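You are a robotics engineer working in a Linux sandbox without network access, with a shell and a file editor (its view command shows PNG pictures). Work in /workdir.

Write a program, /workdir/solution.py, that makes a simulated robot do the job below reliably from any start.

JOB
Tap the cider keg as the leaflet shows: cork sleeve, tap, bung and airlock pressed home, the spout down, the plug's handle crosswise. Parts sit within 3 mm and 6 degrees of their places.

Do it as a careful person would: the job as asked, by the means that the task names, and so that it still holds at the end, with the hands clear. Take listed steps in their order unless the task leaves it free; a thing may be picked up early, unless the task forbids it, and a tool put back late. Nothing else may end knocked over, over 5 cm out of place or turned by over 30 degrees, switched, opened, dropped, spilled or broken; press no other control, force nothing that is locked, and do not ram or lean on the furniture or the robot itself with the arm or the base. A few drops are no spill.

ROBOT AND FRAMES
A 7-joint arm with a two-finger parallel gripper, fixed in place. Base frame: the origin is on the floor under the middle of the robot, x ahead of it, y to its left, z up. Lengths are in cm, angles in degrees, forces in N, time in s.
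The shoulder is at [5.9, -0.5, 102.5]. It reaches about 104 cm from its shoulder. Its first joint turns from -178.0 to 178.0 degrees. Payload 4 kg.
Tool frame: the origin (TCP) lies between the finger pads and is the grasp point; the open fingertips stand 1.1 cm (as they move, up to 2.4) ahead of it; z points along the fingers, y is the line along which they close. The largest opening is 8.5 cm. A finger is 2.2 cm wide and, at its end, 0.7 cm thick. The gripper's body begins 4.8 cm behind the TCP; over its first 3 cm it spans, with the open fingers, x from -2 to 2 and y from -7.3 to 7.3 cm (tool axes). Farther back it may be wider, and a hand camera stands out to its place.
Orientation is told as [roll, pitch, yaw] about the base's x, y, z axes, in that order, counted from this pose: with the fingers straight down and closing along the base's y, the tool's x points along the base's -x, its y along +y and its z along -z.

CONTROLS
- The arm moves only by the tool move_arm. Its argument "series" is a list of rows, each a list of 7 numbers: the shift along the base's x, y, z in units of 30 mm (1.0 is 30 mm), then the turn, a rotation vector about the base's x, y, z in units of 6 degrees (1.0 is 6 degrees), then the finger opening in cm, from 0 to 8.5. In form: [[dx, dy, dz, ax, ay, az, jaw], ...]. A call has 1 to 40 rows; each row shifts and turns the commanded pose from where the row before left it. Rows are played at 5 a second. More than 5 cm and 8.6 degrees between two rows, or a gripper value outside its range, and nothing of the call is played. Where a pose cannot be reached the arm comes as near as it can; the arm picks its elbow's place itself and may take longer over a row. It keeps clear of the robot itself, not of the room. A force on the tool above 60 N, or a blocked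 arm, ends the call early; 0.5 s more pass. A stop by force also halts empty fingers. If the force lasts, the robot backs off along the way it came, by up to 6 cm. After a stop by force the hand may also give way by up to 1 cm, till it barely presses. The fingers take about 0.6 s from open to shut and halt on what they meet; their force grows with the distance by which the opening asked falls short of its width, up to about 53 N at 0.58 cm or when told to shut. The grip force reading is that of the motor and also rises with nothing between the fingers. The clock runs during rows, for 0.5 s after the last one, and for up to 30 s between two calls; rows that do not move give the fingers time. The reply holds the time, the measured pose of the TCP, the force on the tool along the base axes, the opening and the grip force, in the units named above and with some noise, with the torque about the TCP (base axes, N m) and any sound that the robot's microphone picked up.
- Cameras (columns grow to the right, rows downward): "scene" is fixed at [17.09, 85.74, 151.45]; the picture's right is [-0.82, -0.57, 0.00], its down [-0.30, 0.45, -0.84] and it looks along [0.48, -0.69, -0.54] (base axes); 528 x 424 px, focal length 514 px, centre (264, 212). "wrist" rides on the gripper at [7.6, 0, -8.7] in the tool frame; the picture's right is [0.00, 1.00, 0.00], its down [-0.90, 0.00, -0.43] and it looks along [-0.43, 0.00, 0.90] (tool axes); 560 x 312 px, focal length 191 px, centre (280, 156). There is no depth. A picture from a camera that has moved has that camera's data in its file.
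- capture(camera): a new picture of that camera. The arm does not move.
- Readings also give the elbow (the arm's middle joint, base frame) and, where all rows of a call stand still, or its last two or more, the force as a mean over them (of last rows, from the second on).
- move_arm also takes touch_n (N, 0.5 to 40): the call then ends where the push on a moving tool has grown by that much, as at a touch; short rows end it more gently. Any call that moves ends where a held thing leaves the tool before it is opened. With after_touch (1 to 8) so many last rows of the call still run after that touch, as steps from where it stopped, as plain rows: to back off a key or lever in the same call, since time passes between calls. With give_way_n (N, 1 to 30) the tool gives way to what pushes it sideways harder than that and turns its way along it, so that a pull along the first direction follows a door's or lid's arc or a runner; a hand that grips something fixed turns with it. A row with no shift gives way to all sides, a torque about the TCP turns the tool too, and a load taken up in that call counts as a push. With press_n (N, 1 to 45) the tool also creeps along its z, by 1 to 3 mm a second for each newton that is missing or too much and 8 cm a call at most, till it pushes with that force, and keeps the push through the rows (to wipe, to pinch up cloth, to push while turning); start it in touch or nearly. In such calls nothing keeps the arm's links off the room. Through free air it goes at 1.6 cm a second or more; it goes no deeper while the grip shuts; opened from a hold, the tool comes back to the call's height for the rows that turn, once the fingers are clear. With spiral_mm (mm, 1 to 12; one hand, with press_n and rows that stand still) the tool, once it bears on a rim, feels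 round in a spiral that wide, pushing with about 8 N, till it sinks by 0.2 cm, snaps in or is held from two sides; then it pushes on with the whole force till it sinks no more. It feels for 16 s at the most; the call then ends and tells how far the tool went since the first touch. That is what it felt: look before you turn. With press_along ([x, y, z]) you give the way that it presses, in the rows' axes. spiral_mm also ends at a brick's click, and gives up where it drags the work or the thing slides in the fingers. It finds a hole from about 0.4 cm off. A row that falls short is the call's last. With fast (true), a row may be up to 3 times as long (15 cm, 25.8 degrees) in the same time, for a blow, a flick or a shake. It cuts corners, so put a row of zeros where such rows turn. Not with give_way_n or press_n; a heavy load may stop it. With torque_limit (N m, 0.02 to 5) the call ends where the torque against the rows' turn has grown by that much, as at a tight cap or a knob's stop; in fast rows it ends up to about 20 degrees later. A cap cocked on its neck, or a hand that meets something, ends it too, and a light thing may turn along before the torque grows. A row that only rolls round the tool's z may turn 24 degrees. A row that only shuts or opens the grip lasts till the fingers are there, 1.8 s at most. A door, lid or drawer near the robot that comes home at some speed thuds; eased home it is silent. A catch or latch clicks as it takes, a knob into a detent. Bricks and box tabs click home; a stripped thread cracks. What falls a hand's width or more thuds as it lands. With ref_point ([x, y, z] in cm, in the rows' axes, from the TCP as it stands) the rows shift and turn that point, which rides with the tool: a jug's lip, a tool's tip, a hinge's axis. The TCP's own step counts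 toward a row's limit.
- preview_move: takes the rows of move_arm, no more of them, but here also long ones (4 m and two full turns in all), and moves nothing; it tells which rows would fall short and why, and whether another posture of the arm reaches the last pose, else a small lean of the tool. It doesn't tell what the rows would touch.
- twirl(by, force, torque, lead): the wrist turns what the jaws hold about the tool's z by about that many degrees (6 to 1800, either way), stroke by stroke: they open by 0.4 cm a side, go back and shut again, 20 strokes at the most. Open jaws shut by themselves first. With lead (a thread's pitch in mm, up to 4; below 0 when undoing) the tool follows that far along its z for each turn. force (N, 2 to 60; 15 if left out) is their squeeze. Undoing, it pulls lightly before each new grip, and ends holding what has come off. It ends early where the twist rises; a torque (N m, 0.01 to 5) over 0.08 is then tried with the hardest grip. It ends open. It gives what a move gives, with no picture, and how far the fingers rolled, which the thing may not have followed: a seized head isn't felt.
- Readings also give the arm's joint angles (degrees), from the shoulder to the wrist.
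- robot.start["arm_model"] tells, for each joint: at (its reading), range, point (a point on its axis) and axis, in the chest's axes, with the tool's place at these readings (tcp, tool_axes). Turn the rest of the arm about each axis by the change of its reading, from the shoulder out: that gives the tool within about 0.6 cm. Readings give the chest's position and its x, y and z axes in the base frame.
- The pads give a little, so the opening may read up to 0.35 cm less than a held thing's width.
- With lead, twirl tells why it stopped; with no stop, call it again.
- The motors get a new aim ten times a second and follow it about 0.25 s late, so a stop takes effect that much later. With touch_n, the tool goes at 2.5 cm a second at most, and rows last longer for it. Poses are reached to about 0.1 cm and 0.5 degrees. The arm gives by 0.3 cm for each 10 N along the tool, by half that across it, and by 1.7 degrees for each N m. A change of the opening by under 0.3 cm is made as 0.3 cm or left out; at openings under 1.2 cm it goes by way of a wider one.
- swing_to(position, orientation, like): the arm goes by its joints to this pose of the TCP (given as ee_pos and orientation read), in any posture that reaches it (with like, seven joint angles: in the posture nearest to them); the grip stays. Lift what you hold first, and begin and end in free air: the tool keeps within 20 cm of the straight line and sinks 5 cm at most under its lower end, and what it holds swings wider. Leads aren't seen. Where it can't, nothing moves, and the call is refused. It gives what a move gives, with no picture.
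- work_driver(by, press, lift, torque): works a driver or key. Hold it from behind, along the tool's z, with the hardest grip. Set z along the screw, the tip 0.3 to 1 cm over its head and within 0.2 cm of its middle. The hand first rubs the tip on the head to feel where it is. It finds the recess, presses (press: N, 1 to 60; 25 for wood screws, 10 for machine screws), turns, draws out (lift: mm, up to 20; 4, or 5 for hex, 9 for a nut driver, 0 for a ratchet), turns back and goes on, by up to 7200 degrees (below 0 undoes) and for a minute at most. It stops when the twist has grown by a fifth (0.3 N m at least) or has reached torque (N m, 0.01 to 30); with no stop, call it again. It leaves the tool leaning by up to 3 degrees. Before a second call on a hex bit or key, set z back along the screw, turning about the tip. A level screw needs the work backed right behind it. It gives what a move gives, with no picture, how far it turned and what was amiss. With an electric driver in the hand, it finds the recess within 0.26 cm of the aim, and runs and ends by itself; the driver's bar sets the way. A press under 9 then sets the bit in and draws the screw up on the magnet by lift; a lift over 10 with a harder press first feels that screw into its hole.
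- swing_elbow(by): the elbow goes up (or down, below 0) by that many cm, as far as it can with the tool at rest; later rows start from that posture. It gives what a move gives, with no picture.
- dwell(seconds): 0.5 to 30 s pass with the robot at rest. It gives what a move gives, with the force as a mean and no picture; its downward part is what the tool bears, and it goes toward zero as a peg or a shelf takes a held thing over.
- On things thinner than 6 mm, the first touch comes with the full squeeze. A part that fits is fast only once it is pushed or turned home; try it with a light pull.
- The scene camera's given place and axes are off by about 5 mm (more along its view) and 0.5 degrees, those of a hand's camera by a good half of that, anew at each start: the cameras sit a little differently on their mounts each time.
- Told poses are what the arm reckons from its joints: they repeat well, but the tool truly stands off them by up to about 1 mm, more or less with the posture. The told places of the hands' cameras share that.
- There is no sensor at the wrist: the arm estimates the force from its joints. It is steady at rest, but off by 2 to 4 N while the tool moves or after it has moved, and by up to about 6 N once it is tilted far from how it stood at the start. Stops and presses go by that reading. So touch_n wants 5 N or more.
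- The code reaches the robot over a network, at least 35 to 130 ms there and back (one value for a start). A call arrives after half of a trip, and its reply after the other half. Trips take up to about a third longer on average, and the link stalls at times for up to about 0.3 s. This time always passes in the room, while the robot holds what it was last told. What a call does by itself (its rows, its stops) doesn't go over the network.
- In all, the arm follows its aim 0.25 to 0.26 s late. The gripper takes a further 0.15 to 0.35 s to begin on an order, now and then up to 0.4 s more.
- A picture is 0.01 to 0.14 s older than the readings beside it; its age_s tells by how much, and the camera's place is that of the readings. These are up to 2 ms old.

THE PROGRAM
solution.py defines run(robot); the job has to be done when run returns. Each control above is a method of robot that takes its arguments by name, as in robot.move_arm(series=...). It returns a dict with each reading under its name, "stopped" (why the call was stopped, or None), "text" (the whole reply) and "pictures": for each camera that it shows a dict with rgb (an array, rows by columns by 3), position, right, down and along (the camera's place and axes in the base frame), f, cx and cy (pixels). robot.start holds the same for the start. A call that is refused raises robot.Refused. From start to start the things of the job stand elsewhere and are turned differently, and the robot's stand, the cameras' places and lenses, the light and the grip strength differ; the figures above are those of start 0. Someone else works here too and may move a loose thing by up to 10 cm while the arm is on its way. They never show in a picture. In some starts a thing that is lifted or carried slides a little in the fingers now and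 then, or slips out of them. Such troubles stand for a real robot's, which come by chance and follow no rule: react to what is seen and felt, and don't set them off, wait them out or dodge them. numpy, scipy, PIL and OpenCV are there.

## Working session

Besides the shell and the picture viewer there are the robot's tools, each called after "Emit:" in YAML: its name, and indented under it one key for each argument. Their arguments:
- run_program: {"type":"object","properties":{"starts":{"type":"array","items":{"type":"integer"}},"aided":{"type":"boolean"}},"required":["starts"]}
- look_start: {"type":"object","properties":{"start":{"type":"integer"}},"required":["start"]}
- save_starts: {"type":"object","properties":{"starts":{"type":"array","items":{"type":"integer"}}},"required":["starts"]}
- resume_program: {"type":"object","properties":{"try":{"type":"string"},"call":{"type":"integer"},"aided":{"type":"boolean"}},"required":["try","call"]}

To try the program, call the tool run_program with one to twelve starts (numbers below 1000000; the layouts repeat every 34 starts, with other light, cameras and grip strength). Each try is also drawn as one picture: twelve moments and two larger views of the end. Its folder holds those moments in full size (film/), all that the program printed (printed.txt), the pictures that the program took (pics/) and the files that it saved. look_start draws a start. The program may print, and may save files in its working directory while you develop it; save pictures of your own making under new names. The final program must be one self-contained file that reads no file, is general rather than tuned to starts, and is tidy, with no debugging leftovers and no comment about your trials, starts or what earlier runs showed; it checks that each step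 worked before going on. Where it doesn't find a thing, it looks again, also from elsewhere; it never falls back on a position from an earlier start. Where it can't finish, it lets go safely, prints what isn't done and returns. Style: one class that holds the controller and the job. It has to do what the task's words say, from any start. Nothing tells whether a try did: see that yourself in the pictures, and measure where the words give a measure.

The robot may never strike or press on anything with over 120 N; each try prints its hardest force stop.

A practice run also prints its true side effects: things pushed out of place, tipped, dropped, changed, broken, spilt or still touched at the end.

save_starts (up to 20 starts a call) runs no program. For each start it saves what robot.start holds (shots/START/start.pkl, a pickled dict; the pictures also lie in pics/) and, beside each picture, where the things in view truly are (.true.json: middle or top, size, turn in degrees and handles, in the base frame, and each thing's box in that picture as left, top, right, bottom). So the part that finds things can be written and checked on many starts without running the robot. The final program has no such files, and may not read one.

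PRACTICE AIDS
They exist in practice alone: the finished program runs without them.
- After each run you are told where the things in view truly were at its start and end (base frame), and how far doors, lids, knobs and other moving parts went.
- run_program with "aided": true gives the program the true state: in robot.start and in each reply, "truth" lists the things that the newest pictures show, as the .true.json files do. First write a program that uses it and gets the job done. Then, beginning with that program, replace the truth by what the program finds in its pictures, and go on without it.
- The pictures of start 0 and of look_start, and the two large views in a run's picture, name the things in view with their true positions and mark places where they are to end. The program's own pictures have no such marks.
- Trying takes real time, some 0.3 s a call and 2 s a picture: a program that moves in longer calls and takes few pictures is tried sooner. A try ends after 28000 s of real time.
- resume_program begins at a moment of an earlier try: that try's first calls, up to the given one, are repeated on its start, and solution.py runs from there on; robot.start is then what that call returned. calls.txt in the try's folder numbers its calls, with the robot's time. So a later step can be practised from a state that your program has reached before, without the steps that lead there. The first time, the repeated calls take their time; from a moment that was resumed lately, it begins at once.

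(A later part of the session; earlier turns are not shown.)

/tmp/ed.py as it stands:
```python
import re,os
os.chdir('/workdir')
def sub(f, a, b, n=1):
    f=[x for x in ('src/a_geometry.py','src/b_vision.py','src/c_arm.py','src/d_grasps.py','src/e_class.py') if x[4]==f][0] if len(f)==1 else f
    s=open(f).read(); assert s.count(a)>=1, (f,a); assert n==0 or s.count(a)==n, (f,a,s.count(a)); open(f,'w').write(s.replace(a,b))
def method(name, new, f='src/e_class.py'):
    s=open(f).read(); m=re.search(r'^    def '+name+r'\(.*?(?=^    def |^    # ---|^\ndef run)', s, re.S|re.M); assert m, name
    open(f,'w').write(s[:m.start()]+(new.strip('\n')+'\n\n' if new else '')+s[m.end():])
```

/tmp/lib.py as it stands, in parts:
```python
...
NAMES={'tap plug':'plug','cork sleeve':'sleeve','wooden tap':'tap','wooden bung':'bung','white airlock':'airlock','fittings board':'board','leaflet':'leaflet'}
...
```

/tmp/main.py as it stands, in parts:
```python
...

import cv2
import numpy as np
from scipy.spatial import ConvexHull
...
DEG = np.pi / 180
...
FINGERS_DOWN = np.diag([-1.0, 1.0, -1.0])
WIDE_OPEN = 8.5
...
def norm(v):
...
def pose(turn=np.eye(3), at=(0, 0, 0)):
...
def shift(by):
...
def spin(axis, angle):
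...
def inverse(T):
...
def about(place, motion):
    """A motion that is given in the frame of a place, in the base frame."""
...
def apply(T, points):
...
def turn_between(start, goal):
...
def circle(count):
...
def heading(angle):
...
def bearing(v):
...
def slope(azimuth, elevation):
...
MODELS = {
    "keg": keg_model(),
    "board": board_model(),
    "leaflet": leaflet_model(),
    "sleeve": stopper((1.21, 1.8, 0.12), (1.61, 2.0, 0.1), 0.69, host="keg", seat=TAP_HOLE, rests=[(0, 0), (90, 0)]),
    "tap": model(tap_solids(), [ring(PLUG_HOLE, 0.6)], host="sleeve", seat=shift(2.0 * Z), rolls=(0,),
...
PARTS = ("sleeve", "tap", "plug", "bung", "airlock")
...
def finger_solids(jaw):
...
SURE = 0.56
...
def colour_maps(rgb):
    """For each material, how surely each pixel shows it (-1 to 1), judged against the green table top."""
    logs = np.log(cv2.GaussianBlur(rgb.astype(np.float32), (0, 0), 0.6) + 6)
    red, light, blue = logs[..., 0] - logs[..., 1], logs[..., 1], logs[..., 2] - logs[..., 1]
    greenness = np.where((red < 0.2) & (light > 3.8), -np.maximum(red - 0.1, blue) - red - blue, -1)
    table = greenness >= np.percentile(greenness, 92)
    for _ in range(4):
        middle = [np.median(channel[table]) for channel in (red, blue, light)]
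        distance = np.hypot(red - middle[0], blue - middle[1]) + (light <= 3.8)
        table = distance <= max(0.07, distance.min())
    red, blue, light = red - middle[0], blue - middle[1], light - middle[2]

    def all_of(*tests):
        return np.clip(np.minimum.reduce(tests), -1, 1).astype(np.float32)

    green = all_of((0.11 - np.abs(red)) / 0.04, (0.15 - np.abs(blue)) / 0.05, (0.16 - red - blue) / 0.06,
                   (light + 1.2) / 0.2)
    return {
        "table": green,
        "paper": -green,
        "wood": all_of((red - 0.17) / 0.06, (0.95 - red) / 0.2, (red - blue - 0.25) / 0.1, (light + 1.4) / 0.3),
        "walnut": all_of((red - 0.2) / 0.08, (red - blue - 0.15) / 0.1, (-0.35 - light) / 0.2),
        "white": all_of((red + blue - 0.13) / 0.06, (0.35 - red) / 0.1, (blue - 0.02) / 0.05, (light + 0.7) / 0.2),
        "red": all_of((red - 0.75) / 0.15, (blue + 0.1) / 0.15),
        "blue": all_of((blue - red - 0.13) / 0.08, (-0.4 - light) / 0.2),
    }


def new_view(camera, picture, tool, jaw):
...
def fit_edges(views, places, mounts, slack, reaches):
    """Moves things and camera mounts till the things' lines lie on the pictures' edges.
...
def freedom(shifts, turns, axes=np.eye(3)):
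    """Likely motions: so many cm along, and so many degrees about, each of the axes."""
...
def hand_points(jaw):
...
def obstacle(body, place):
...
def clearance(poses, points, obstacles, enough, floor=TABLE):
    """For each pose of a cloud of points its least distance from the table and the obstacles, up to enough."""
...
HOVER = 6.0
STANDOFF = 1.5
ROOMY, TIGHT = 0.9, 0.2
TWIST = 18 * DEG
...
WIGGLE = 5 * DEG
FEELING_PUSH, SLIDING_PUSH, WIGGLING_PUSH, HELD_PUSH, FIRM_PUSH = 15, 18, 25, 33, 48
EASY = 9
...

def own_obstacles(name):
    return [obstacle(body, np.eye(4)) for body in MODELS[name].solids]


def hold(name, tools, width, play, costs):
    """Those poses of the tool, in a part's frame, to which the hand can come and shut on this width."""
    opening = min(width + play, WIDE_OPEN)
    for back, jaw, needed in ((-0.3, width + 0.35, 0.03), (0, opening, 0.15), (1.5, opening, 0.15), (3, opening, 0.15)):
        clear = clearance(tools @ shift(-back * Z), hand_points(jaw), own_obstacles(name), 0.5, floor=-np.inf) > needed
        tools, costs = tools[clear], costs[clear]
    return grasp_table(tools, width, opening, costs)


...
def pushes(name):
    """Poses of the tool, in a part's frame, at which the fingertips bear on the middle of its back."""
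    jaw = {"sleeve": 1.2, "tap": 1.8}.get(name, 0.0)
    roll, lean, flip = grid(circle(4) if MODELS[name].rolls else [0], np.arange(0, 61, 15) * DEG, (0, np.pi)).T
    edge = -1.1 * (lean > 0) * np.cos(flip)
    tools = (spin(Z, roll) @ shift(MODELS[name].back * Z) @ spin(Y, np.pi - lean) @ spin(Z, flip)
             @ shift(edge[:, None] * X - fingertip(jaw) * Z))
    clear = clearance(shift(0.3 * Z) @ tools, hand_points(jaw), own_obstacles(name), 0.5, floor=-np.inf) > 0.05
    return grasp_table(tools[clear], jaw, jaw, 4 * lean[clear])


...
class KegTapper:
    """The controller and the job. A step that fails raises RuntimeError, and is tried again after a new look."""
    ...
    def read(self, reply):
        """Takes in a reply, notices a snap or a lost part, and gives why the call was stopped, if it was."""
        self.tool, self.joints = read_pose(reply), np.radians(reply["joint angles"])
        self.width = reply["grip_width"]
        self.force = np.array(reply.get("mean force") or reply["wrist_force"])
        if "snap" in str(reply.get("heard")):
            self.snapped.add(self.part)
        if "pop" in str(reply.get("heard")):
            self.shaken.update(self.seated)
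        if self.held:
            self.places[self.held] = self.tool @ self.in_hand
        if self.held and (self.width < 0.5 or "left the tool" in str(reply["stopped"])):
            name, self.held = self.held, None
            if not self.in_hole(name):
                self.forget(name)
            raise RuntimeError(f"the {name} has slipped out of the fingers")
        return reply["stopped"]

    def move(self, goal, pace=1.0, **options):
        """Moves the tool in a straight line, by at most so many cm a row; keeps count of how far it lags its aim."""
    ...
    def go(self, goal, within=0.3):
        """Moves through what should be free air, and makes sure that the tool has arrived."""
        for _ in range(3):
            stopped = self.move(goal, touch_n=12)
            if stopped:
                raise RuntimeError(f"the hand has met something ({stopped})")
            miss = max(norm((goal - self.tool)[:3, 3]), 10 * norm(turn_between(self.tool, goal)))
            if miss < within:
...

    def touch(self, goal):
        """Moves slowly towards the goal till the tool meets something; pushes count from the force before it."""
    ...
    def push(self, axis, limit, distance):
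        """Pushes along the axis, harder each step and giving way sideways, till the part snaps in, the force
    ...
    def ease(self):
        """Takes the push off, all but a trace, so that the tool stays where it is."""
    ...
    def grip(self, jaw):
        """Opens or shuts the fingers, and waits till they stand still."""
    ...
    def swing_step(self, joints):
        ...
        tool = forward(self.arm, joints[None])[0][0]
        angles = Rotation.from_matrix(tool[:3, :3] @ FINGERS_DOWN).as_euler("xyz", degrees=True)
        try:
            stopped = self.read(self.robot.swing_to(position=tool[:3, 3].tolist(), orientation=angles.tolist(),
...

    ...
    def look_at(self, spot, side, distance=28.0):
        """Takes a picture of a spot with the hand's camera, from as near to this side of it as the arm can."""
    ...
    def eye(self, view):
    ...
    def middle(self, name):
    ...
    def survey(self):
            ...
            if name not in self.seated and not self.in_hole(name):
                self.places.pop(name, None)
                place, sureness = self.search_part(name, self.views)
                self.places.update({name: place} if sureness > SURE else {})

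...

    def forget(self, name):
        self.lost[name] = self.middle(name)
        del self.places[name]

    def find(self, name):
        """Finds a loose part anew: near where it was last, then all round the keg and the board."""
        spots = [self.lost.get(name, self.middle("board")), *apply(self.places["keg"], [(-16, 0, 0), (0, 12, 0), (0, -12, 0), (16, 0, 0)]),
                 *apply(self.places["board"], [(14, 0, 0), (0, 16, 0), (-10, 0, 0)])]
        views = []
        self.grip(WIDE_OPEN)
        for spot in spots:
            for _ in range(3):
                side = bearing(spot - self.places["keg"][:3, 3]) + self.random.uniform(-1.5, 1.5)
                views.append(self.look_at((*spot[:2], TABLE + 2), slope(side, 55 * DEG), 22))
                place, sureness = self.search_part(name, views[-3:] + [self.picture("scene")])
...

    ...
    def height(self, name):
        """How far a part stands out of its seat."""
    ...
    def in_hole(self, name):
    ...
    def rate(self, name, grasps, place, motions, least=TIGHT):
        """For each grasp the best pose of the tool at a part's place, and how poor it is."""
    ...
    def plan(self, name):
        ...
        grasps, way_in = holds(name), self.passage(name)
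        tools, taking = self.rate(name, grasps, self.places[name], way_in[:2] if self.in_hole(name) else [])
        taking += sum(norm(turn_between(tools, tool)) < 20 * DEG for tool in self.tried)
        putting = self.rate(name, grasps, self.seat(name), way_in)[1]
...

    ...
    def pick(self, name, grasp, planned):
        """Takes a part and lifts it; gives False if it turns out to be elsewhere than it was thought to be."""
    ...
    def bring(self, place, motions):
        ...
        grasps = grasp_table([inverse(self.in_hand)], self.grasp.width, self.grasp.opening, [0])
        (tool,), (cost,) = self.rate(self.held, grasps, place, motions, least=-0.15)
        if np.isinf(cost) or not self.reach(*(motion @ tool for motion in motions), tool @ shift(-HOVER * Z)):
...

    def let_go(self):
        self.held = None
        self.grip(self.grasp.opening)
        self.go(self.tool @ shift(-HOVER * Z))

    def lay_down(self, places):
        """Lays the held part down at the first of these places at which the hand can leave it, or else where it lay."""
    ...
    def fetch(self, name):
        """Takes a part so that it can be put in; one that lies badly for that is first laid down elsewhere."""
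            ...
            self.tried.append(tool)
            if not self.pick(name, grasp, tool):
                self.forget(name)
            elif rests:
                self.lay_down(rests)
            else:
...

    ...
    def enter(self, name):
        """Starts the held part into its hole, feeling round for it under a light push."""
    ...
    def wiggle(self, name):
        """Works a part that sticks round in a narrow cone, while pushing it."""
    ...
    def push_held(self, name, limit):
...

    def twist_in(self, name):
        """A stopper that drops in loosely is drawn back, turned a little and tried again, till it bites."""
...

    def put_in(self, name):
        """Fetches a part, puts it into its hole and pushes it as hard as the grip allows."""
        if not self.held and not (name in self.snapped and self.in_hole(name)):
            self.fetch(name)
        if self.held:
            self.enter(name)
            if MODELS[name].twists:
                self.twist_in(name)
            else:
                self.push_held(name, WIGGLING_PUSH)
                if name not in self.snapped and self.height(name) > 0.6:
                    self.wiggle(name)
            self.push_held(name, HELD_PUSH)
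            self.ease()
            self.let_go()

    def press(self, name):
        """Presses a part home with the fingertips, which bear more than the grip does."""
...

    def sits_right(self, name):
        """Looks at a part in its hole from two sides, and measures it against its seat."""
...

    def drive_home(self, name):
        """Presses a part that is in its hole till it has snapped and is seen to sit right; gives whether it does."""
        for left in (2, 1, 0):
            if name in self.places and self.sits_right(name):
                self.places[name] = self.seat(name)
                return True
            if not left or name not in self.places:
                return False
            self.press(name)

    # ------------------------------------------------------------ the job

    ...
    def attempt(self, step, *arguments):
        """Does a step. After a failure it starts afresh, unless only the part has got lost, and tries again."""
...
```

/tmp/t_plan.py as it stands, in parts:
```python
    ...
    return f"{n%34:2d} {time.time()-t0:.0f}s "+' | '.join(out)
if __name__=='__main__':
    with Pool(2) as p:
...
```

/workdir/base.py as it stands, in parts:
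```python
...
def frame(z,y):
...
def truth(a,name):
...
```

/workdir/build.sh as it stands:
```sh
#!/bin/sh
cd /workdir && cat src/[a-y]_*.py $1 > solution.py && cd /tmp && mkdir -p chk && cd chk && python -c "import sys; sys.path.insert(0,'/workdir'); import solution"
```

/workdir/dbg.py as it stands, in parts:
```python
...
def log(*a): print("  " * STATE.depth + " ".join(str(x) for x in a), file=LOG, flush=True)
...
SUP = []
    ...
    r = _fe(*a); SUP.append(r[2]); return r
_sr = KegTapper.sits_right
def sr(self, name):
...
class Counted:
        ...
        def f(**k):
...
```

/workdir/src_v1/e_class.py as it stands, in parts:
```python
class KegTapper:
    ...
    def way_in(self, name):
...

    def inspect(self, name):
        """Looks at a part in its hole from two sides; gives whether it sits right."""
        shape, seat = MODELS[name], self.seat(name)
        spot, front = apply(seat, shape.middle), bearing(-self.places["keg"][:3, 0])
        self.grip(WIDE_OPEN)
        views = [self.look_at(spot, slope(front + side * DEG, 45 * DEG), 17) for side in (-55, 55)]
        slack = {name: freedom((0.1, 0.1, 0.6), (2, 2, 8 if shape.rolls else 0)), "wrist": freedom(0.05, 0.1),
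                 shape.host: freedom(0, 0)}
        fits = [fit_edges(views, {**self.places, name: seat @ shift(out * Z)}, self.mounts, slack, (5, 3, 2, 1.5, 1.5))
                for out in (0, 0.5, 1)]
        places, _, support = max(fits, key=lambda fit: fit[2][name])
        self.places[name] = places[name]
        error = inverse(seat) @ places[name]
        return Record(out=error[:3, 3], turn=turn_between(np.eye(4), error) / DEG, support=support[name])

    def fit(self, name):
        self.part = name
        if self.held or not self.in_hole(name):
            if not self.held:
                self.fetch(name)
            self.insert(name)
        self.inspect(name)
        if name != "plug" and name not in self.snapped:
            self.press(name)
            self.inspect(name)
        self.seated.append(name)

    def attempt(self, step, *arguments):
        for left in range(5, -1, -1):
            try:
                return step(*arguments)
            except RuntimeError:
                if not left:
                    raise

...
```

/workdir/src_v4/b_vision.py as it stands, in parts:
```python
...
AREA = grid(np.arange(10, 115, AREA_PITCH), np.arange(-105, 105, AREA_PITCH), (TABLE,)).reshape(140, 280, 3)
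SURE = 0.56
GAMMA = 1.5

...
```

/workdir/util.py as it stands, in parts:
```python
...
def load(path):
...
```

```bash
cd /tmp; grep -h "sits " /workdir/runs/033_*/log.txt | sed 's/^ *//' | awk '{print $2,$3,$0}' | sed -E 's/^(\w+ \w+) .* sup ([0-9.]+).*/\1 \2/' | sort | awk '{a[$1" "$2]=a[$1" "$2]" "$3} END{for(k in a) print k,a[k]}' | sort; python - <<'EOF'
import scipy; print(scipy.__version__)
EOF
grep -h "refusal" -A1 /workdir/runs/033_*/log.txt | grep REFUSED | sed 's/^ *//'
```

```text
airlock True  0.89 0.90 0.91 0.92 0.93 0.94 0.94 0.94 0.95 0.95
bung False  0.43 0.56 0.84 0.84 0.85
bung True  0.81 0.82 0.84 0.85 0.85
plug True  0.20 0.20 0.21 0.22 0.23 0.23 0.24 0.27 0.32 0.50 0.84
sleeve True  0.67 0.73 0.74 0.81 0.86 0.88
tap True  0.15 0.16 0.17 0.20 0.20 0.21 0.21 0.23 0.23 0.23 0.30
1.16.1
REFUSED swing [-14.63  55.71 -18.55  97.55  93.37 -91.57 -29.13]
REFUSED swing [-32.43  70.1  -48.44  97.75 112.23 -67.48 -31.21]
REFUSED swing [-15.42  58.67 -17.56  98.35 -84.77  92.5  154.35]
REFUSED swing [-33.14  70.08 -48.14  97.92 -67.21  68.05 148.64]
REFUSED swing [-65.14  56.08 -53.54 144.   -87.44  62.85 -41.29]
REFUSED swing [ -48.36  -13.56  -16.7   144.    -85.95   56.99 -122.42]
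REFUSED swing [ -9.97 -23.81 -11.5  144.   -60.4   22.44 -97.08]
REFUSED swing [ -31.26   -8.56  -39.91  142.36 -107.31   24.24  -39.19]
REFUSED swing [ -27.68   -9.    -50.87  142.5  -159.18    8.7    -2.76]
REFUSED swing [-33.97 -14.15  -6.33 144.   -72.79  13.24 -94.89]
REFUSED swing [ 20.04  29.75  21.18 121.34  80.48  -9.01 -51.13]
```

```bash
cd /tmp; cat > e2.py <<'EOF'
from ed import *
sub('a','import cv2\n','import cv2\n')
sub('d','''        clear = clearance(tools @ shift(-back * Z), hand_points(jaw), own_obstacles(name), 0.5, floor=-np.inf) > needed
''','''        clear = own_gaps(name, tools @ shift(-back * Z), jaw) > needed
''')
sub('d','''def own_obstacles(name):
    return [obstacle(body, np.eye(4)) for body in MODELS[name].solids]
''','''def own_gaps(name, tools, jaw):
    """How far the hand keeps from a part, at each pose of the tool in the part's frame."""
    part, pads = ([obstacle(body, np.eye(4)) for body in bodies] for bodies in (MODELS[name].solids, finger_solids(jaw)[:2]))
    return np.minimum(clearance(tools, hand_points(jaw), part, 0.5, floor=-np.inf),
                      clearance(inverse(tools), MODELS[name].corners, pads, 0.5, floor=-np.inf))
''')
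sub('d','''    clear = clearance(shift(0.3 * Z) @ tools, hand_points(jaw), own_obstacles(name), 0.5, floor=-np.inf) > 0.05
''','''    clear = own_gaps(name, shift(0.3 * Z) @ tools, jaw) > 0.05
''')
method('sits_right','''
    def inspect(self, name):
        """Looks at a part's seat from two sides and notes how the part stands in it, straight or cocked.
        Gives whether it is there."""
        shape, seat = MODELS[name], self.seat(name)
        spot, front = apply(seat, shape.middle), bearing(-self.places["keg"][:3, 0])
        self.grip(WIDE_OPEN)
        views = [self.look_at(spot, slope(front + side * DEG, 35 * DEG), 17) for side in (-60, 60)]

        def fit(guess, shifts, tilts):
            slack = {name: freedom(shifts, (tilts, tilts, 8 if shape.rolls else 0)), "wrist": freedom(0.05, 0.1),
                     shape.host: freedom(0, 0)}
            places, _, support = fit_edges(views, {**self.places, name: seat @ guess}, self.mounts, slack,
                                           (5, 3, 2, 1.5, 1.5))
            return support[name] - 0.02 * (tilts - 2), places[name]

        fits = [fit(shift(out * Z), (0.1, 0.1, 0.6), 2) for out in np.arange(0, shape.nose, 0.4)]
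        if name not in self.snapped and max(support for support, _ in fits) < 0.7:
            fits += [fit(spin(axis, tilt * DEG) @ shift(share * shape.nose * Z), 0.4, 8)
                     for axis, tilt, share in product(heading(circle(8)), (15, 35), (0.35, 0.7))]
        support, place = max(fits, key=lambda fit: fit[0])
        self.places.update({name: place} if support > 0.35 else {})
        return support > 0.35

    def lean(self, name):
        """How far a part's axis is off that of its seat."""
        return np.arccos(min(self.places[name][:3, 2] @ self.seat(name)[:3, 2], 1))

    def sits_right(self, name):
        """Whether a part is within 3 mm and 6 degrees of its seat, and has snapped in if it is of that kind."""
        seat, place = self.seat(name), self.places[name]
        home = name in self.snapped or not MODELS[name].snaps and self.height(name) < 0.2
        return home and norm((place - seat)[:3, 3]) < 0.3 and norm(turn_between(seat, place)) < 6 * DEG
''')
method('drive_home','''
    def drive_home(self, name):
        """Presses a part that is in its hole till it has snapped and is seen to sit right; gives whether it does."""
        for left in (2, 1, 0):
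            if self.inspect(name) and self.sits_right(name):
                self.places[name] = self.seat(name)
                return True
            if not left or not self.in_hole(name) or self.lean(name) > 15 * DEG:
                return False
            self.press(name)
''')
sub('e','''        views = []
        self.grip(WIDE_OPEN)
        for spot in spots:
''','''        views = []
        if norm(spots[0] - self.seat(name)[:3, 3]) < 6 and self.inspect(name):
            return
        self.grip(WIDE_OPEN)
        for spot in spots:
''')
sub('e','''                self.places.pop(name, None)
''','''                self.forget(name)
''')
method('forget','''
    def forget(self, name):
        if name in self.places:
            self.lost[name] = self.middle(name)
            del self.places[name]
''')
method('let_go','''
    def let_go(self):
        self.held = None
        self.grip(self.grasp.opening)
        self.move(self.tool @ shift(-HOVER * Z), touch_n=12)
''')
method('put_in','''
    def put_in(self, name):
        """Fetches a part, puts it into its hole and pushes it as hard as the grip allows. One that may have to be
        twisted in is only left standing in the hole if it is held from the side, as it would swivel."""
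        if not self.held and not (name in self.snapped and self.in_hole(name)):
            self.fetch(name)
        if self.held:
            self.enter(name)
            if not MODELS[name].twists:
                self.slide_in(name)
            elif self.in_hand[2, 2] < -0.75:
                self.twist_in(name)
            self.ease()
            self.let_go()
''')
method('twist_in','''
    def slide_in(self, name):
        self.push_held(name, WIGGLING_PUSH)
        if name not in self.snapped and self.height(name) > 0.6:
            self.wiggle(name)
        self.push_held(name, HELD_PUSH)

    def twist_in(self, name):
        """A stopper that drops in loosely is drawn back, turned a little and tried again, till it bites."""
        seat = self.seat(name)
        for left in range(2 * MODELS[name].twists, -1, -1):
            self.push(-seat[:3, 2], SLIDING_PUSH, self.height(name) - 0.3)
            if self.height(name) > 0.35 or name in self.snapped or not left:
                break
            self.ease()
            axis = pose(seat[:3, :3], self.places[name][:3, 3])
            self.move(about(axis, shift(1.1 * Z)) @ self.tool, pace=0.5)
            self.move(about(axis, spin(Z, TWIST)) @ self.tool)
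            self.touch(about(axis, shift(-1.1 * Z)) @ self.tool)
        self.push_held(name, HELD_PUSH)
''')
sub('e','''        tools, taking = self.rate(name, grasps, self.places[name], way_in[:2] if self.in_hole(name) else [])
''','''        for least in (TIGHT, GRAZING):
            tools, taking = self.rate(name, grasps, self.places[name], way_in[:2] if self.in_hole(name) else [], least)
            if np.isfinite(taking).any():
                break
''')
sub('e','motions, least=-0.15)','motions, GRAZING)')
sub('d','ROOMY, TIGHT = 0.9, 0.2','ROOMY, TIGHT, GRAZING = 0.9, 0.2, -0.15')
sub('e','''            if not self.pick(name, grasp, tool):
                self.forget(name)
''','''            if not self.pick(name, grasp, tool):
                self.tried.append(tool)
                self.forget(name)
''')
sub('e','''        for _ in range(3):
            self.attempt(self.put_in, name)''','''        for _ in range(4):
            self.attempt(self.put_in, name)''')
sub('e','''        angles = Rotation.from_matrix(tool[:3, :3] @ FINGERS_DOWN).as_euler("xyz", degrees=True)
''','''        turn = tool[:3, :3] @ FINGERS_DOWN
        angles = np.degrees(np.arctan2((turn[2, 1], -turn[2, 0], turn[1, 0]), (turn[2, 2], norm(turn[:2, 0]), turn[0, 0])))
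''')
s=open('/workdir/dbg.py').read()
a=s.index('_sr = KegTapper.sits_right'); b=s.index('_plan = ')
s=s[:a]+'''_sr = KegTapper.inspect
def sr(self, name):
    SUP.clear(); r = _sr(self, name); seat = self.seat(name); t = STATE.truth.get(name)
    if name not in self.places: log("sits", name, "GONE", "sup %.2f" % max(s[name] for s in SUP)); return r
    log("sits", name, r and self.sits_right(name), "off", apply(inverse(seat), self.places[name][:3, 3]), "ang", np.degrees(seat[:3,:3].T @ turn_between(seat, self.places[name])), "sup %.2f" % max(s[name] for s in SUP if name in s), "err", t and self.middle(name) - t["centre"])
    return r
KegTapper.inspect = sr
'''+s[b:]
open('/workdir/dbg.py','w').write(s)
EOF
python e2.py; cd /workdir; ./build.sh; cd /tmp; cat > t_insp.py <<'EOF'
from lib import *
import main, re
from multiprocessing import Pool
def one(f):
    A=pickle.load(open(f,'rb')); S=A['shots']; out=[]; L=[l.strip() for l in open(f.replace('all.pkl','log.txt'))]; pics=[]
    for l in L:
        m=re.match(r'#\d+ picture wrist no (\d+)',l)
        if m: pics.append(int(m.group(1)))
        if l.startswith('sits '):
            n=l.split()[1]; s=S[pics[-1]]; k=KegTapper(Record(start=A['start'])); k.places=dict(s['places']); k.mounts=s['mounts']; k.grip=lambda j:0
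            V=iter([new_view('wrist',S[j]['picture'],S[j]['tool'],S[j]['width']) for j in pics[-2:]]); k.look_at=lambda *a:next(V)
            sup=[]; fe=main.fit_edges
            def spy(*a): r=fe(*a); sup.append(r[2][n]); return r
            main.fit_edges=spy; r=k.inspect(n); main.fit_edges=fe
            t=[x for x in s['truth'] if NAMES[x['name']]==n]; c=len(np.arange(0,MODELS[n].nose,.4))
            out.append((n,'%.2f%s'%(max(sup[:c]),'/%.2f'%max(sup[c:]) if sup[c:] else '')+('' if n in k.places and k.lean(n)<4*DEG else '(%s lean %.0f true %s)'%(f.split('/')[-2][-2:],k.lean(n)/DEG if n in k.places else -1,t and t[0].get('tilt')))))
    return out
if __name__=='__main__':
    with Pool(2) as p: R=sum(p.map(one,sorted(glob.glob('/workdir/runs/'+sys.argv[1]+'/all.pkl'))),[])
    for n in PARTS: print(n,*sorted(x[1] for x in R if x[0]==n))
EOF
time OMP_NUM_THREADS=1 python t_insp.py '0[23][37]_*'; OMP_NUM_THREADS=1 python t_plan.py 16 18 1 7
```

```text
sleeve 0.62/0.62 0.63/0.67 0.68/0.69 0.68/0.70 0.72 0.72 0.73 0.74 0.80 0.80 0.82 0.82 0.84 0.84 0.86 0.86 0.88
tap 0.47/0.23 0.52/0.23 0.53/0.21 0.53/0.26 0.56/0.23 0.56/0.26 0.57/0.31 0.58/0.20 0.59/0.21 0.59/0.34 0.60/0.20 0.61/0.33 0.63/0.22 0.63/0.26 0.65/0.26 0.65/0.31 0.66/0.27 0.66/0.28 0.66/0.28 0.68/0.27 0.68/0.29 0.68/0.29 0.68/0.29 0.68/0.34 0.69/0.25 0.70/0.40 0.71 0.71 0.73
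plug 0.60/0.60 0.61/0.66 0.62/0.51 0.62/0.61(51 lean 7 true 9) 0.63/0.47 0.64/0.51 0.67/0.65 0.69/0.73 0.70 0.70 0.73 0.74 0.75 0.75 0.75 0.75 0.75 0.76 0.76 0.77 0.77 0.78 0.78 0.79 0.79 0.82 0.83 0.83 0.84
bung 0.40/0.88(50 lean 19 true 19) 0.43/0.83(51 lean 15 true 16) 0.56/0.92(62 lean 15 true 14) 0.68/0.69 0.73 0.77 0.79 0.80 0.81 0.81 0.82 0.82 0.83(63 lean 6 true 7) 0.84 0.84 0.84 0.84 0.85 0.85 0.85 0.85 0.86 0.87 0.88
airlock 0.85 0.88 0.88 0.88 0.89 0.90 0.90 0.90 0.90 0.91 0.91 0.92 0.92 0.92 0.93 0.93 0.93 0.94 0.94 0.94 0.94 0.94 0.94 0.95 0.95 0.95 0.95
16 46s sle 6.5 w3.2 l15 | tap 2.3 w2.6 l15 | plu 4.5 w1.1 l16 =>0 1.5 w4.0 l0 | bun 4.4 w4.0 l1 | air 3.7 w3.3 l17
18 44s sle 6.7 w3.2 l15 | tap 2.9 w2.6 l15 | plu 4.8 w1.1 l45 =>0 1.8 w4.0 l15 | bun 4.7 w4.0 l1 | air 6.0 w3.3 l9
 1 43s sle 6.5 w3.2 l15 | tap 3.9 w2.6 l0 | plu 11.4 w4.0s l26 =>100 9.7 w4.0s l25 =>0 1.8 w4.0 l0 | bun 4.3 w4.0 l2 | air 2.4 w3.3 l14
 7 45s sle 6.7 w3.2 l14 | tap 4.0 w2.6 l2 | plu 9.6 w1.1s l27 =>90 12.2 w1.1s l47 =>0 1.8 w4.0 l0 | bun 4.3 w4.0 l1 | air 2.0 w3.3 l32
real	1m22.789s
user	2m40.870s
sys	0m1.539s
```

```bash
cd /workdir/runs; for r in 033_start51 033_start62; do awk '/> twist_in bung/{p=1} p{print} /> fit airlock/{if(p) exit}' $r/log.txt | sed 's/^ *//' | grep -v "picture\|^> push\|^> ease" | cut -c1-150; echo; done
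```

```text
> twist_in bung @206 t414
#207 [ 54.67  12.86 100.21] w3.68 rel [ 0.06 -0.    1.15] F [0.7 1.7 1.5]   
#208 [ 54.71  12.91 100.2 ] w3.68 rel [ 0.07 -0.06  1.14] F [-0.19  2.9  -1.7 ]   
#209 [ 54.7   12.92 100.19] w3.68 rel [ 0.05 -0.06  1.13] F [-1.3  1.1  0.3] stopped in row 4: the force on the tool changed by  
#210 [54.64 12.85 99.86] w3.68 rel [-0.01 -0.13  0.8 ] F [ 2.11  4.49 -8.7 ]   
#211 [54.63 12.83 99.85] w3.68 rel [-0.01 -0.13  0.79] F [  2.61   4.39 -15.4 ]   
#212 [54.62 12.78 99.6 ] w3.72 rel [ 0.   -0.18  0.54] F [  0.61   4.5  -17.  ]   
#213 [54.62 12.76 99.59] w3.72 rel [ 0.02 -0.19  0.53] F [  1.31   4.   -22.9 ]   
#214 [54.68 12.72 99.5 ] w3.72 rel [ 0.1  -0.23  0.43] F [  0.91   4.6  -26.7 ]   
#215 [54.67 12.69 99.45] w3.72 rel [ 0.1  -0.26  0.38] F [  1.51   3.9  -32.3 ]   
#216 [54.64 12.65 99.33] w3.72 rel [ 0.09 -0.29  0.26] F [  2.11   5.69 -35.1 ]   
#217 [54.72 12.7  99.34] w3.72 rel [ 0.11 -0.27  0.28] F [-3.8   2.01 -1.3 ]   
> let_go @217 t426
#218 [54.54 12.72 99.16] w5.40 f [ 2.86 -1.09 -0.54]   
#219 [ 54.54  12.76 105.24] w5.40 f [ 0.5 -0.5 -1.8]   
> drive_home bung @219 t431
#220 [ 54.54  12.76 105.21] w8.52 f [ 0.24 -0.59 -1.51]   
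sits bung False off [ 0.27 -0.15  0.66] ang [5.74 4.51 0.  ] sup 0.43 err [-0.06  0.1  -0.04]
> press bung @227 t446
#228 [ 52.89  10.68 104.11] w0.00 f [-1.33 -0.68 -0.93]   
#233 [ 54.77  12.69 102.5 ] w0.00 f [ 1.5 -1.1  0.7]   
#234 [ 54.67  12.74 100.67] w0.00 f [ 0.7 -1.2  6.1]   
#235 [ 54.64  12.7  100.55] w0.00 f [ 0.9 -0.7 10. ]   
#236 [ 54.64  12.7  100.46] w0.00 f [ 0.2 -0.8 14.7]   
#237 [ 54.6  12.7 100.1] w0.00 f [ 0.9 -1.5 16. ]  snap 
#238 [ 54.6   12.7  100.09] w0.00 f [ 4.2 -0.4  2. ]   
#239 [ 54.5  12.6 102.4] w0.00 f [-0.1  0.6 -0.8]   
#240 [ 54.51  12.61 102.36] w8.48 f [-0.04  0.79 -0.83]   
sits bung True off [ 0.06 -0.03 -0.02] ang [ 0.04 -1.16 -0.  ] sup 0.84 err [-0.09  0.04 -0.12]
< drive_home True cpu 1.5
> fit airlock @248 t480

> twist_in bung @203 t418
#204 [ 51.54 -18.02  99.52] w3.68 rel [-0.01 -0.01  0.82] F [ 1.28 -3.96 -9.4 ]   
#205 [ 51.51 -18.04  99.47] w3.68 rel [-0.01 -0.05  0.77] F [  0.36  -2.62 -12.1 ]   
#206 [ 51.36 -18.23  99.26] w3.68 rel [ 0.03 -0.29  0.56] F [ -1.7   -1.13 -11.2 ]   
#207 [ 51.25 -18.36  98.92] w3.68 rel [ 0.05 -0.47  0.23] F [ -0.35  -1.63 -10.6 ]   
#208 [ 51.27 -18.36  98.93] w3.68 rel [ 0.05 -0.46  0.24] F [-1.06 -1.63 -3.9 ]   
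#209 [ 51.23 -18.37  99.93] w3.68 rel [ 0.02 -0.49  1.23] F [ 0.92 -1.2   0.3 ]   
#210 [ 51.05 -18.3   99.9 ] w3.68 rel [ 0.05 -0.49  1.21] F [ 0.78 -2.19  2.7 ]   
#211 [ 51.08 -18.3   99.74] w3.68 rel [ 0.07 -0.47  1.05] F [ 0.71 -2.54  2.3 ] stopped in row 4: the force on the tool changed by  
#212 [ 51.13 -18.35  99.6 ] w3.71 rel [ 0.15 -0.48  0.91] F [ 0.57 -4.81 -4.3 ]   
#213 [ 51.13 -18.34  99.6 ] w3.71 rel [ 0.15 -0.47  0.91] F [ 1.91 -3.32 -7.2 ]   
#214 [ 51.13 -18.33  99.59] w3.71 rel [ 0.15 -0.46  0.9 ] F [  2.13  -3.39 -11.1 ]   
#215 [ 51.12 -18.32  99.59] w3.71 rel [ 0.14 -0.47  0.91] F [  1.21  -2.9  -14.8 ]   
#216 [ 51.13 -18.32  99.58] w3.71 rel [ 0.15 -0.46  0.9 ] F [  2.97  -3.53 -18.9 ]   
#217 [ 51.12 -18.31  99.57] w3.68 rel [ 0.16 -0.47  0.89] F [  0.08  -4.31 -22.  ]   
#218 [ 51.14 -18.31  99.55] w3.68 rel [ 0.17 -0.46  0.87] F [  1.56  -3.25 -25.9 ]   
#219 [ 51.14 -18.31  99.51] w3.68 rel [ 0.18 -0.46  0.83] F [  1.56  -3.53 -29.5 ]   
#220 [ 51.14 -18.29  99.48] w3.68 rel [ 0.17 -0.45  0.8 ] F [  0.78  -2.76 -31.3 ]   
#221 [ 51.18 -18.35  99.48] w3.68 rel [ 0.19 -0.46  0.79] F [-1.62 -3.18 -2.1 ]   
> let_go @221 t434
#222 [ 51.19 -18.35  99.48] w5.38 f [ 1.82  2.41 -2.33]   
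#223 [ 52.82 -13.32 102.31] w5.38 f [ 1.7  2.  -0.8]   
> drive_home bung @223 t439
#224 [ 52.82 -13.33 102.31] w8.51 f [ 1.67  2.15 -0.82]   
sits bung False off [ 0.17 -0.27  1.16] ang [ 4.57  2.27 -0.  ] sup 0.56 err [ 0.12  0.06 -0.04]
> press bung @231 t452
#232 [ 48.64 -16.98 104.02] w0.00 f [ 2.33 -1.05 -0.63]   
#236 [ 51.05 -18.97 102.94] w0.00 f [0.4 1.6 0.8]   
#237 [ 51.22 -18.97 101.21] w0.00 f [2.1 3.4 6.5]   
#238 [ 51.28 -18.87 100.87] w0.00 f [1.9 3.1 8.5]   
#239 [ 51.36 -18.69 100.62] w0.00 f [ 0.9  5.7 11.3]   
#240 [ 51.33 -18.68 100.48] w0.00 f [ 0.5  4.2 15.6]   
#241 [ 51.34 -18.63 100.41] w0.00 f [ 0.3  3.3 19.9]   
#242 [ 51.36 -18.62 100.26] w0.00 f [-0.6  2.6 23.6]   
#243 [ 51.35 -18.62  99.9 ] w0.00 f [-0.7  3.3 25. ]  snap 
#244 [ 51.38 -18.63  99.9 ] w0.00 f [0.6 1.4 3.6]   
#245 [ 51.34 -18.68 102.31] w0.00 f [0.6 0.7 0.2]   
#246 [ 51.35 -18.68 102.33] w8.51 f [0.57 0.76 0.19]   
sits bung True off [ 0.02  0.03 -0.03] ang [-0.18 -0.41 -0.  ] sup 0.85 err [ 0.03  0.08 -0.03]
< drive_home True cpu 1.5
> fit airlock @253 t485
```

```bash
cd /tmp; cat > e3.py <<'EOF'
from ed import *
sub('e','''                break
            self.ease()
            axis = pose(''','''                return
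            self.ease()
            axis = pose(''')
sub('e','''            self.touch(about(axis, shift(-1.1 * Z)) @ self.tool)
        self.push_held(name, HELD_PUSH)
''','''            self.touch(about(axis, shift(-1.1 * Z)) @ self.tool)
''')
sub('e','self.lean(name) > 15 * DEG','self.lean(name) > 25 * DEG')
sub('d','= 15, 18, 25, 33, 48','= 15, 15, 25, 33, 48')
EOF
python e3.py; cat > t_abs.py <<'EOF'
from lib import *
import main, re
from multiprocessing import Pool
NEXT={'sleeve':'tap','tap':'plug','bung':'airlock'}
def one(f):
    A=pickle.load(open(f,'rb')); S=A['shots']; out=[]; L=[l.strip() for l in open(f.replace('all.pkl','log.txt'))]; pics=[]; done=set()
    for l in L:
        m=re.match(r'#\d+ picture wrist no (\d+)',l)
        if m: pics.append(int(m.group(1)))
        if l.startswith('sits ') and l.split()[2]=='True' and l.split()[1] in NEXT and l.split()[1] not in done:
            h=l.split()[1]; done.add(h); n=NEXT[h]; s=S[pics[-1]]; k=KegTapper(Record(start=A['start'])); k.places=dict(s['places']); k.mounts=s['mounts']; k.grip=lambda j:0
            k.places[h]=k.seat(h); k.places.pop(n,0)
            V=iter([new_view('wrist',S[j]['picture'],S[j]['tool'],S[j]['width']) for j in pics[-2:]]); k.look_at=lambda *a:next(V)
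            sup=[]; fe=main.fit_edges
            def spy(*a): r=fe(*a); sup.append(r[2][n]); return r
            main.fit_edges=spy; r=k.inspect(n); main.fit_edges=fe; c=len(np.arange(0,MODELS[n].nose,.4))
            out.append((n,'%.2f/%.2f'%(max(sup[:c]),max(sup[c:]))))
    return out
if __name__=='__main__':
    with Pool(2) as p: R=sum(p.map(one,sorted(glob.glob('/workdir/runs/'+sys.argv[1]+'/all.pkl'))),[])
    for n in PARTS: print(n,*sorted(x[1] for x in R if x[0]==n))
EOF
time OMP_NUM_THREADS=1 python t_abs.py '0[23][37]_*'
```

```text
sleeve
tap 0.05/0.15 0.07/0.11 0.07/0.13 0.07/0.13 0.09/0.12 0.09/0.18 0.10/0.11 0.11/0.16 0.11/0.18 0.12/0.20 0.14/0.16 0.14/0.18 0.15/0.22 0.16/0.20 0.17/0.17 0.17/0.24 0.18/0.22
plug 0.19/0.27 0.19/0.29 0.21/0.29 0.23/0.30 0.23/0.31 0.25/0.29 0.26/0.27 0.27/0.33 0.28/0.28 0.30/0.38 0.31/0.32 0.31/0.36 0.34/0.42 0.36/0.37 0.37/0.38 0.37/0.39
bung
airlock 0.21/0.24 0.22/0.27 0.23/0.23 0.24/0.21 0.24/0.28 0.24/0.35 0.25/0.24 0.26/0.30 0.26/0.31 0.27/0.31 0.28/0.33 0.29/0.35 0.34/0.35
real	1m6.781s
user	2m0.791s
sys	0m0.497s
```

```bash
cd /tmp; python - <<'EOF'
from ed import *
sub('e','''{name: place} if support > 0.35 else {})
        return support > 0.35''','''{name: place} if support > PRESENT else {})
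        return support > PRESENT''')
sub('b','SURE = 0.56\n','PRESENT, SURE = 0.43, 0.56\n')
EOF
cd /workdir; ./build.sh dbg.py
```

```text
(no output)
```

Emit:
run_program:
  starts: [57,50,69,75,71,72,74,77,78,79,80,92]
  aided: true

```text
start 57: the program ran to its end; ended at 622 s after 314 calls; force stops 0; side effects: none; picture: runs/034_start57/film.png
truly, at the start (base frame, cm): tap plug middle [59.0, 24.9, 76.5], turned -26.0 degrees; cork sleeve middle [34.2, 34.8, 76.4], turned -82.0 degrees; wooden tap middle [36.3, 25.0, 78.1], turned -82.0 degrees; wooden bung middle [28.9, 15.0, 75.8], turned -26.0 degrees; white airlock middle [55.7, 34.5, 75.6], turned -12.0 degrees; fittings board middle [37.3, 29.2, 75.7], turned -82.0 degrees
truly, at the end (base frame, cm): tap plug middle [33.0, 8.0, 85.5], turned 90.0 degrees; cork sleeve middle [38.9, 8.0, 84.0], turned -90.0 degrees; wooden tap middle [33.9, 8.0, 83.5], turned -90.0 degrees; wooden bung middle [49.4, 8.0, 95.9], turned 180.0 degrees; white airlock middle [49.4, 7.9, 99.3], turned -94.0 degrees; fittings board middle [37.3, 29.2, 75.7], turned -82.0 degrees
The keg is tapped.

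start 50: the program ran to its end; ended at 837 s after 416 calls; force stops 0; side effects: none; picture: runs/034_start50/film.png
truly, at the start (base frame, cm): tap plug middle [46.0, 69.2, 76.5], turned 58.0 degrees; cork sleeve middle [43.3, 58.0, 76.4], turned -85.0 degrees; wooden tap middle [45.0, 48.1, 78.1], turned -85.0 degrees; wooden bung middle [32.5, 55.7, 75.7], turned 141.0 degrees; white airlock middle [63.6, 51.5, 75.6], turned 94.0 degrees
truly, at the end (base frame, cm): tap plug middle [37.9, 28.0, 85.4], turned 88.0 degrees; cork sleeve middle [43.9, 28.0, 84.0], turned -90.0 degrees; wooden tap middle [38.9, 28.0, 83.5], turned -90.0 degrees; wooden bung middle [54.4, 27.9, 95.8], turned 0.0 degrees; white airlock middle [54.4, 27.7, 99.2], turned -146.0 degrees
The keg is tapped.

start 69: the program ran to its end; ended at 706 s after 341 calls; force stops 0; side effects: none; picture: runs/034_start69/film.png
truly, at the start (base frame, cm): tap plug middle [41.5, 23.9, 75.0], turned 2.0 degrees; cork sleeve middle [35.3, 45.4, 76.4], turned -96.0 degrees; wooden tap middle [35.1, 35.4, 78.1], turned -96.0 degrees; wooden bung middle [51.3, 44.9, 75.7], turned 152.0 degrees; white airlock middle [33.9, 54.1, 75.6], turned 172.0 degrees
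truly, at the end (base frame, cm): tap plug middle [32.9, 13.0, 85.5], turned -90.0 degrees; cork sleeve middle [38.9, 13.0, 84.0], turned -90.0 degrees; wooden tap middle [33.9, 13.0, 83.5], turned -90.0 degrees; wooden bung middle [49.4, 13.0, 95.9], turned 180.0 degrees; white airlock middle [49.4, 13.0, 99.3], turned -136.0 degrees
The keg is tapped.

start 75: the program ran to its end; ended at 1223 s after 638 calls; force stops 0; side effects: none; picture: runs/034_start75/film.png
truly, at the start (base frame, cm): tap plug middle [44.1, 26.5, 75.5], turned 88.0 degrees; cork sleeve middle [35.9, 46.9, 76.4], turned -96.0 degrees; wooden tap middle [35.6, 36.8, 78.1], turned -96.0 degrees; wooden bung middle [50.0, 35.6, 75.7], turned 14.0 degrees; white airlock middle [28.8, 48.4, 75.8], turned -165.0 degrees
truly, at the end (base frame, cm): tap plug middle [33.0, 13.0, 85.5], turned 90.0 degrees; cork sleeve middle [38.9, 13.0, 84.0], turned -90.0 degrees; wooden tap middle [33.9, 13.0, 83.5], turned -90.0 degrees; wooden bung middle [49.4, 13.0, 95.9], turned 90.0 degrees; white airlock middle [49.4, 13.0, 99.3], turned -93.0 degrees
The keg is tapped.

start 71: the program ran to its end; ended at 556 s after 278 calls; force stops 0; side effects: none; picture: runs/034_start71/film.png
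truly, at the start (base frame, cm): tap plug middle [37.6, 47.4, 76.5], turned 129.0 degrees; cork sleeve middle [40.2, 37.5, 76.4], turned -87.0 degrees; wooden tap middle [41.5, 27.5, 78.1], turned -87.0 degrees; wooden bung middle [46.3, 49.6, 75.7], turned 109.0 degrees; white airlock middle [54.5, 24.0, 75.6], turned -20.0 degrees
truly, at the end (base frame, cm): tap plug middle [38.0, 8.0, 85.5], turned -90.0 degrees; cork sleeve middle [43.9, 8.0, 84.0], turned -90.0 degrees; wooden tap middle [38.9, 8.0, 83.5], turned -90.0 degrees; wooden bung middle [54.4, 8.0, 95.9], turned 90.0 degrees; white airlock middle [54.4, 8.1, 99.3], turned -114.0 degrees
The keg is tapped.

start 72: the program ran to its end; ended at 865 s after 410 calls; force stops 0; side effects: none; picture: runs/034_start72/film.png
truly, at the start (base frame, cm): tap plug middle [40.4, 29.1, 76.5], turned 51.0 degrees; cork sleeve middle [52.9, 51.7, 76.4], turned -67.0 degrees; wooden tap middle [57.4, 42.7, 78.1], turned -67.0 degrees; wooden bung middle [46.6, 42.6, 75.7], turned -126.0 degrees; white airlock middle [46.6, 47.3, 75.6], turned -104.0 degrees
truly, at the end (base frame, cm): tap plug middle [43.0, 18.0, 85.5], turned 90.0 degrees; cork sleeve middle [48.9, 18.0, 84.0], turned 90.0 degrees; wooden tap middle [43.9, 18.0, 83.5], turned -90.0 degrees; wooden bung middle [59.4, 18.0, 95.8], turned -90.0 degrees; white airlock middle [59.4, 18.2, 99.3], turned -123.0 degrees
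The keg is tapped.

start 74: the program ran to its end; ended at 648 s after 332 calls; force stops 0; side effects: none; picture: runs/034_start74/film.png
truly, at the start (base frame, cm): tap plug middle [28.5, 33.3, 76.5], turned -107.0 degrees; cork sleeve middle [37.4, 41.4, 76.4], turned -39.0 degrees; wooden tap middle [45.7, 35.7, 78.1], turned -39.0 degrees; wooden bung middle [39.2, 53.9, 75.7], turned -141.0 degrees; white airlock middle [57.9, 38.1, 75.6], turned 170.0 degrees
truly, at the end (base frame, cm): tap plug middle [53.0, 14.8, 85.5], turned -45.0 degrees; cork sleeve middle [57.2, 19.0, 84.0], turned -45.0 degrees; wooden tap middle [53.7, 15.5, 83.5], turned -45.0 degrees; wooden bung middle [64.6, 26.5, 95.9], turned 135.0 degrees; white airlock middle [64.6, 26.6, 99.3], turned -84.0 degrees
The keg is tapped.

start 77: the program ran to its end; ended at 539 s after 260 calls; force stops 0; side effects: none; picture: runs/034_start77/film.png
truly, at the start (base frame, cm): tap plug middle [68.5, 26.3, 76.5], turned 158.0 degrees; cork sleeve middle [47.7, 38.7, 76.4], turned -93.0 degrees; wooden tap middle [48.0, 28.6, 78.1], turned -93.0 degrees; wooden bung middle [39.7, 41.9, 75.7], turned -156.0 degrees; white airlock middle [36.5, 28.9, 75.6], turned 176.0 degrees
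truly, at the end (base frame, cm): tap plug middle [42.9, 7.9, 85.5], turned 90.0 degrees; cork sleeve middle [48.9, 8.0, 84.0], turned -90.0 degrees; wooden tap middle [43.9, 8.0, 83.5], turned -90.0 degrees; wooden bung middle [59.4, 8.0, 95.9], turned 180.0 degrees; white airlock middle [59.4, 8.1, 99.3], turned 139.0 degrees
The keg is tapped.

start 78: the program ran to its end; ended at 952 s after 475 calls; force stops 0; side effects: none; picture: runs/034_start78/film.png
truly, at the start (base frame, cm): tap plug middle [36.5, 29.8, 76.5], turned 88.0 degrees; cork sleeve middle [40.8, 18.2, 76.4], turned -45.0 degrees; wooden tap middle [48.4, 11.7, 78.1], turned -45.0 degrees; wooden bung middle [64.4, 15.1, 75.7], turned 57.0 degrees; white airlock middle [58.8, 18.4, 75.6], turned -158.0 degrees
truly, at the end (base frame, cm): tap plug middle [61.2, 2.0, 75.1], turned 105.0 degrees; cork sleeve middle [64.2, -2.2, 84.0], turned -45.0 degrees; wooden tap middle [60.8, -5.7, 83.5], turned -45.0 degrees; wooden bung middle [64.4, 15.1, 75.7], turned 57.0 degrees; white airlock middle [58.8, 18.4, 75.6], turned -156.0 degrees
Not done: plug, bung, airlock: the plug can neither be put in nor laid down.

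start 79: the program ran to its end; ended at 765 s after 390 calls; force stops 0; side effects: none; picture: runs/034_start79/film.png
truly, at the start (base frame, cm): tap plug middle [26.9, 49.8, 76.5], turned -18.0 degrees; cork sleeve middle [38.6, 42.1, 76.4], turned -82.0 degrees; wooden tap middle [40.8, 32.3, 78.1], turned -82.0 degrees; wooden bung middle [43.4, 52.4, 75.7], turned 130.0 degrees; white airlock middle [52.5, 31.8, 75.6], turned -177.0 degrees
truly, at the end (base frame, cm): tap plug middle [33.0, 13.0, 85.5], turned 91.0 degrees; cork sleeve middle [38.9, 13.0, 84.0], turned -90.0 degrees; wooden tap middle [33.9, 13.0, 83.5], turned -90.0 degrees; wooden bung middle [49.4, 13.0, 95.9], turned 180.0 degrees; white airlock middle [49.3, 13.0, 99.3], turned -132.0 degrees
The keg is tapped.

start 80: the program ran to its end; ended at 2595 s after 1299 calls; force stops 0; side effects: none; picture: runs/034_start80/film.png
truly, at the start (base frame, cm): tap plug middle [28.1, 55.2, 76.5], turned 47.0 degrees; cork sleeve middle [36.7, 54.0, 76.4], turned -90.0 degrees; wooden tap middle [37.5, 44.0, 78.1], turned -90.0 degrees; wooden bung middle [50.3, 47.1, 75.7], turned 70.0 degrees; white airlock middle [38.0, 61.9, 75.6], turned 174.0 degrees
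truly, at the end (base frame, cm): tap plug middle [33.0, 23.0, 85.5], turned 90.0 degrees; cork sleeve middle [38.9, 23.0, 84.0], turned 90.0 degrees; wooden tap middle [33.9, 23.0, 83.5], turned -90.0 degrees; wooden bung middle [48.8, 28.3, 75.8], turned 19.0 degrees; white airlock middle [38.0, 61.9, 75.6], turned 174.0 degrees
Not done: bung, airlock: the hand cannot get at the bung.

start 92: the program ran to its end; ended at 877 s after 434 calls; force stops 0; side effects: none; picture: runs/034_start92/film.png
truly, at the start (base frame, cm): tap plug middle [47.4, -5.1, 76.5], turned 25.0 degrees; cork sleeve middle [51.7, 24.0, 76.4], turned -90.0 degrees; wooden tap middle [52.5, 14.0, 78.1], turned -90.0 degrees; wooden bung middle [41.5, 24.8, 75.7], turned 123.0 degrees; white airlock middle [51.2, 31.8, 75.6], turned 153.0 degrees; fittings board middle [54.0, 18.0, 75.7], turned -90.0 degrees
truly, at the end (base frame, cm): tap plug middle [48.0, -7.0, 85.5], turned 90.0 degrees; cork sleeve middle [53.9, -7.0, 84.0], turned -90.0 degrees; wooden tap middle [48.9, -7.0, 83.5], turned -90.0 degrees; wooden bung middle [64.4, -7.0, 95.9], turned 90.0 degrees; white airlock middle [64.4, -6.9, 99.3], turned -137.0 degrees; fittings board middle [54.0, 18.0, 75.7], turned -90.0 degrees
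The keg is tapped.
```

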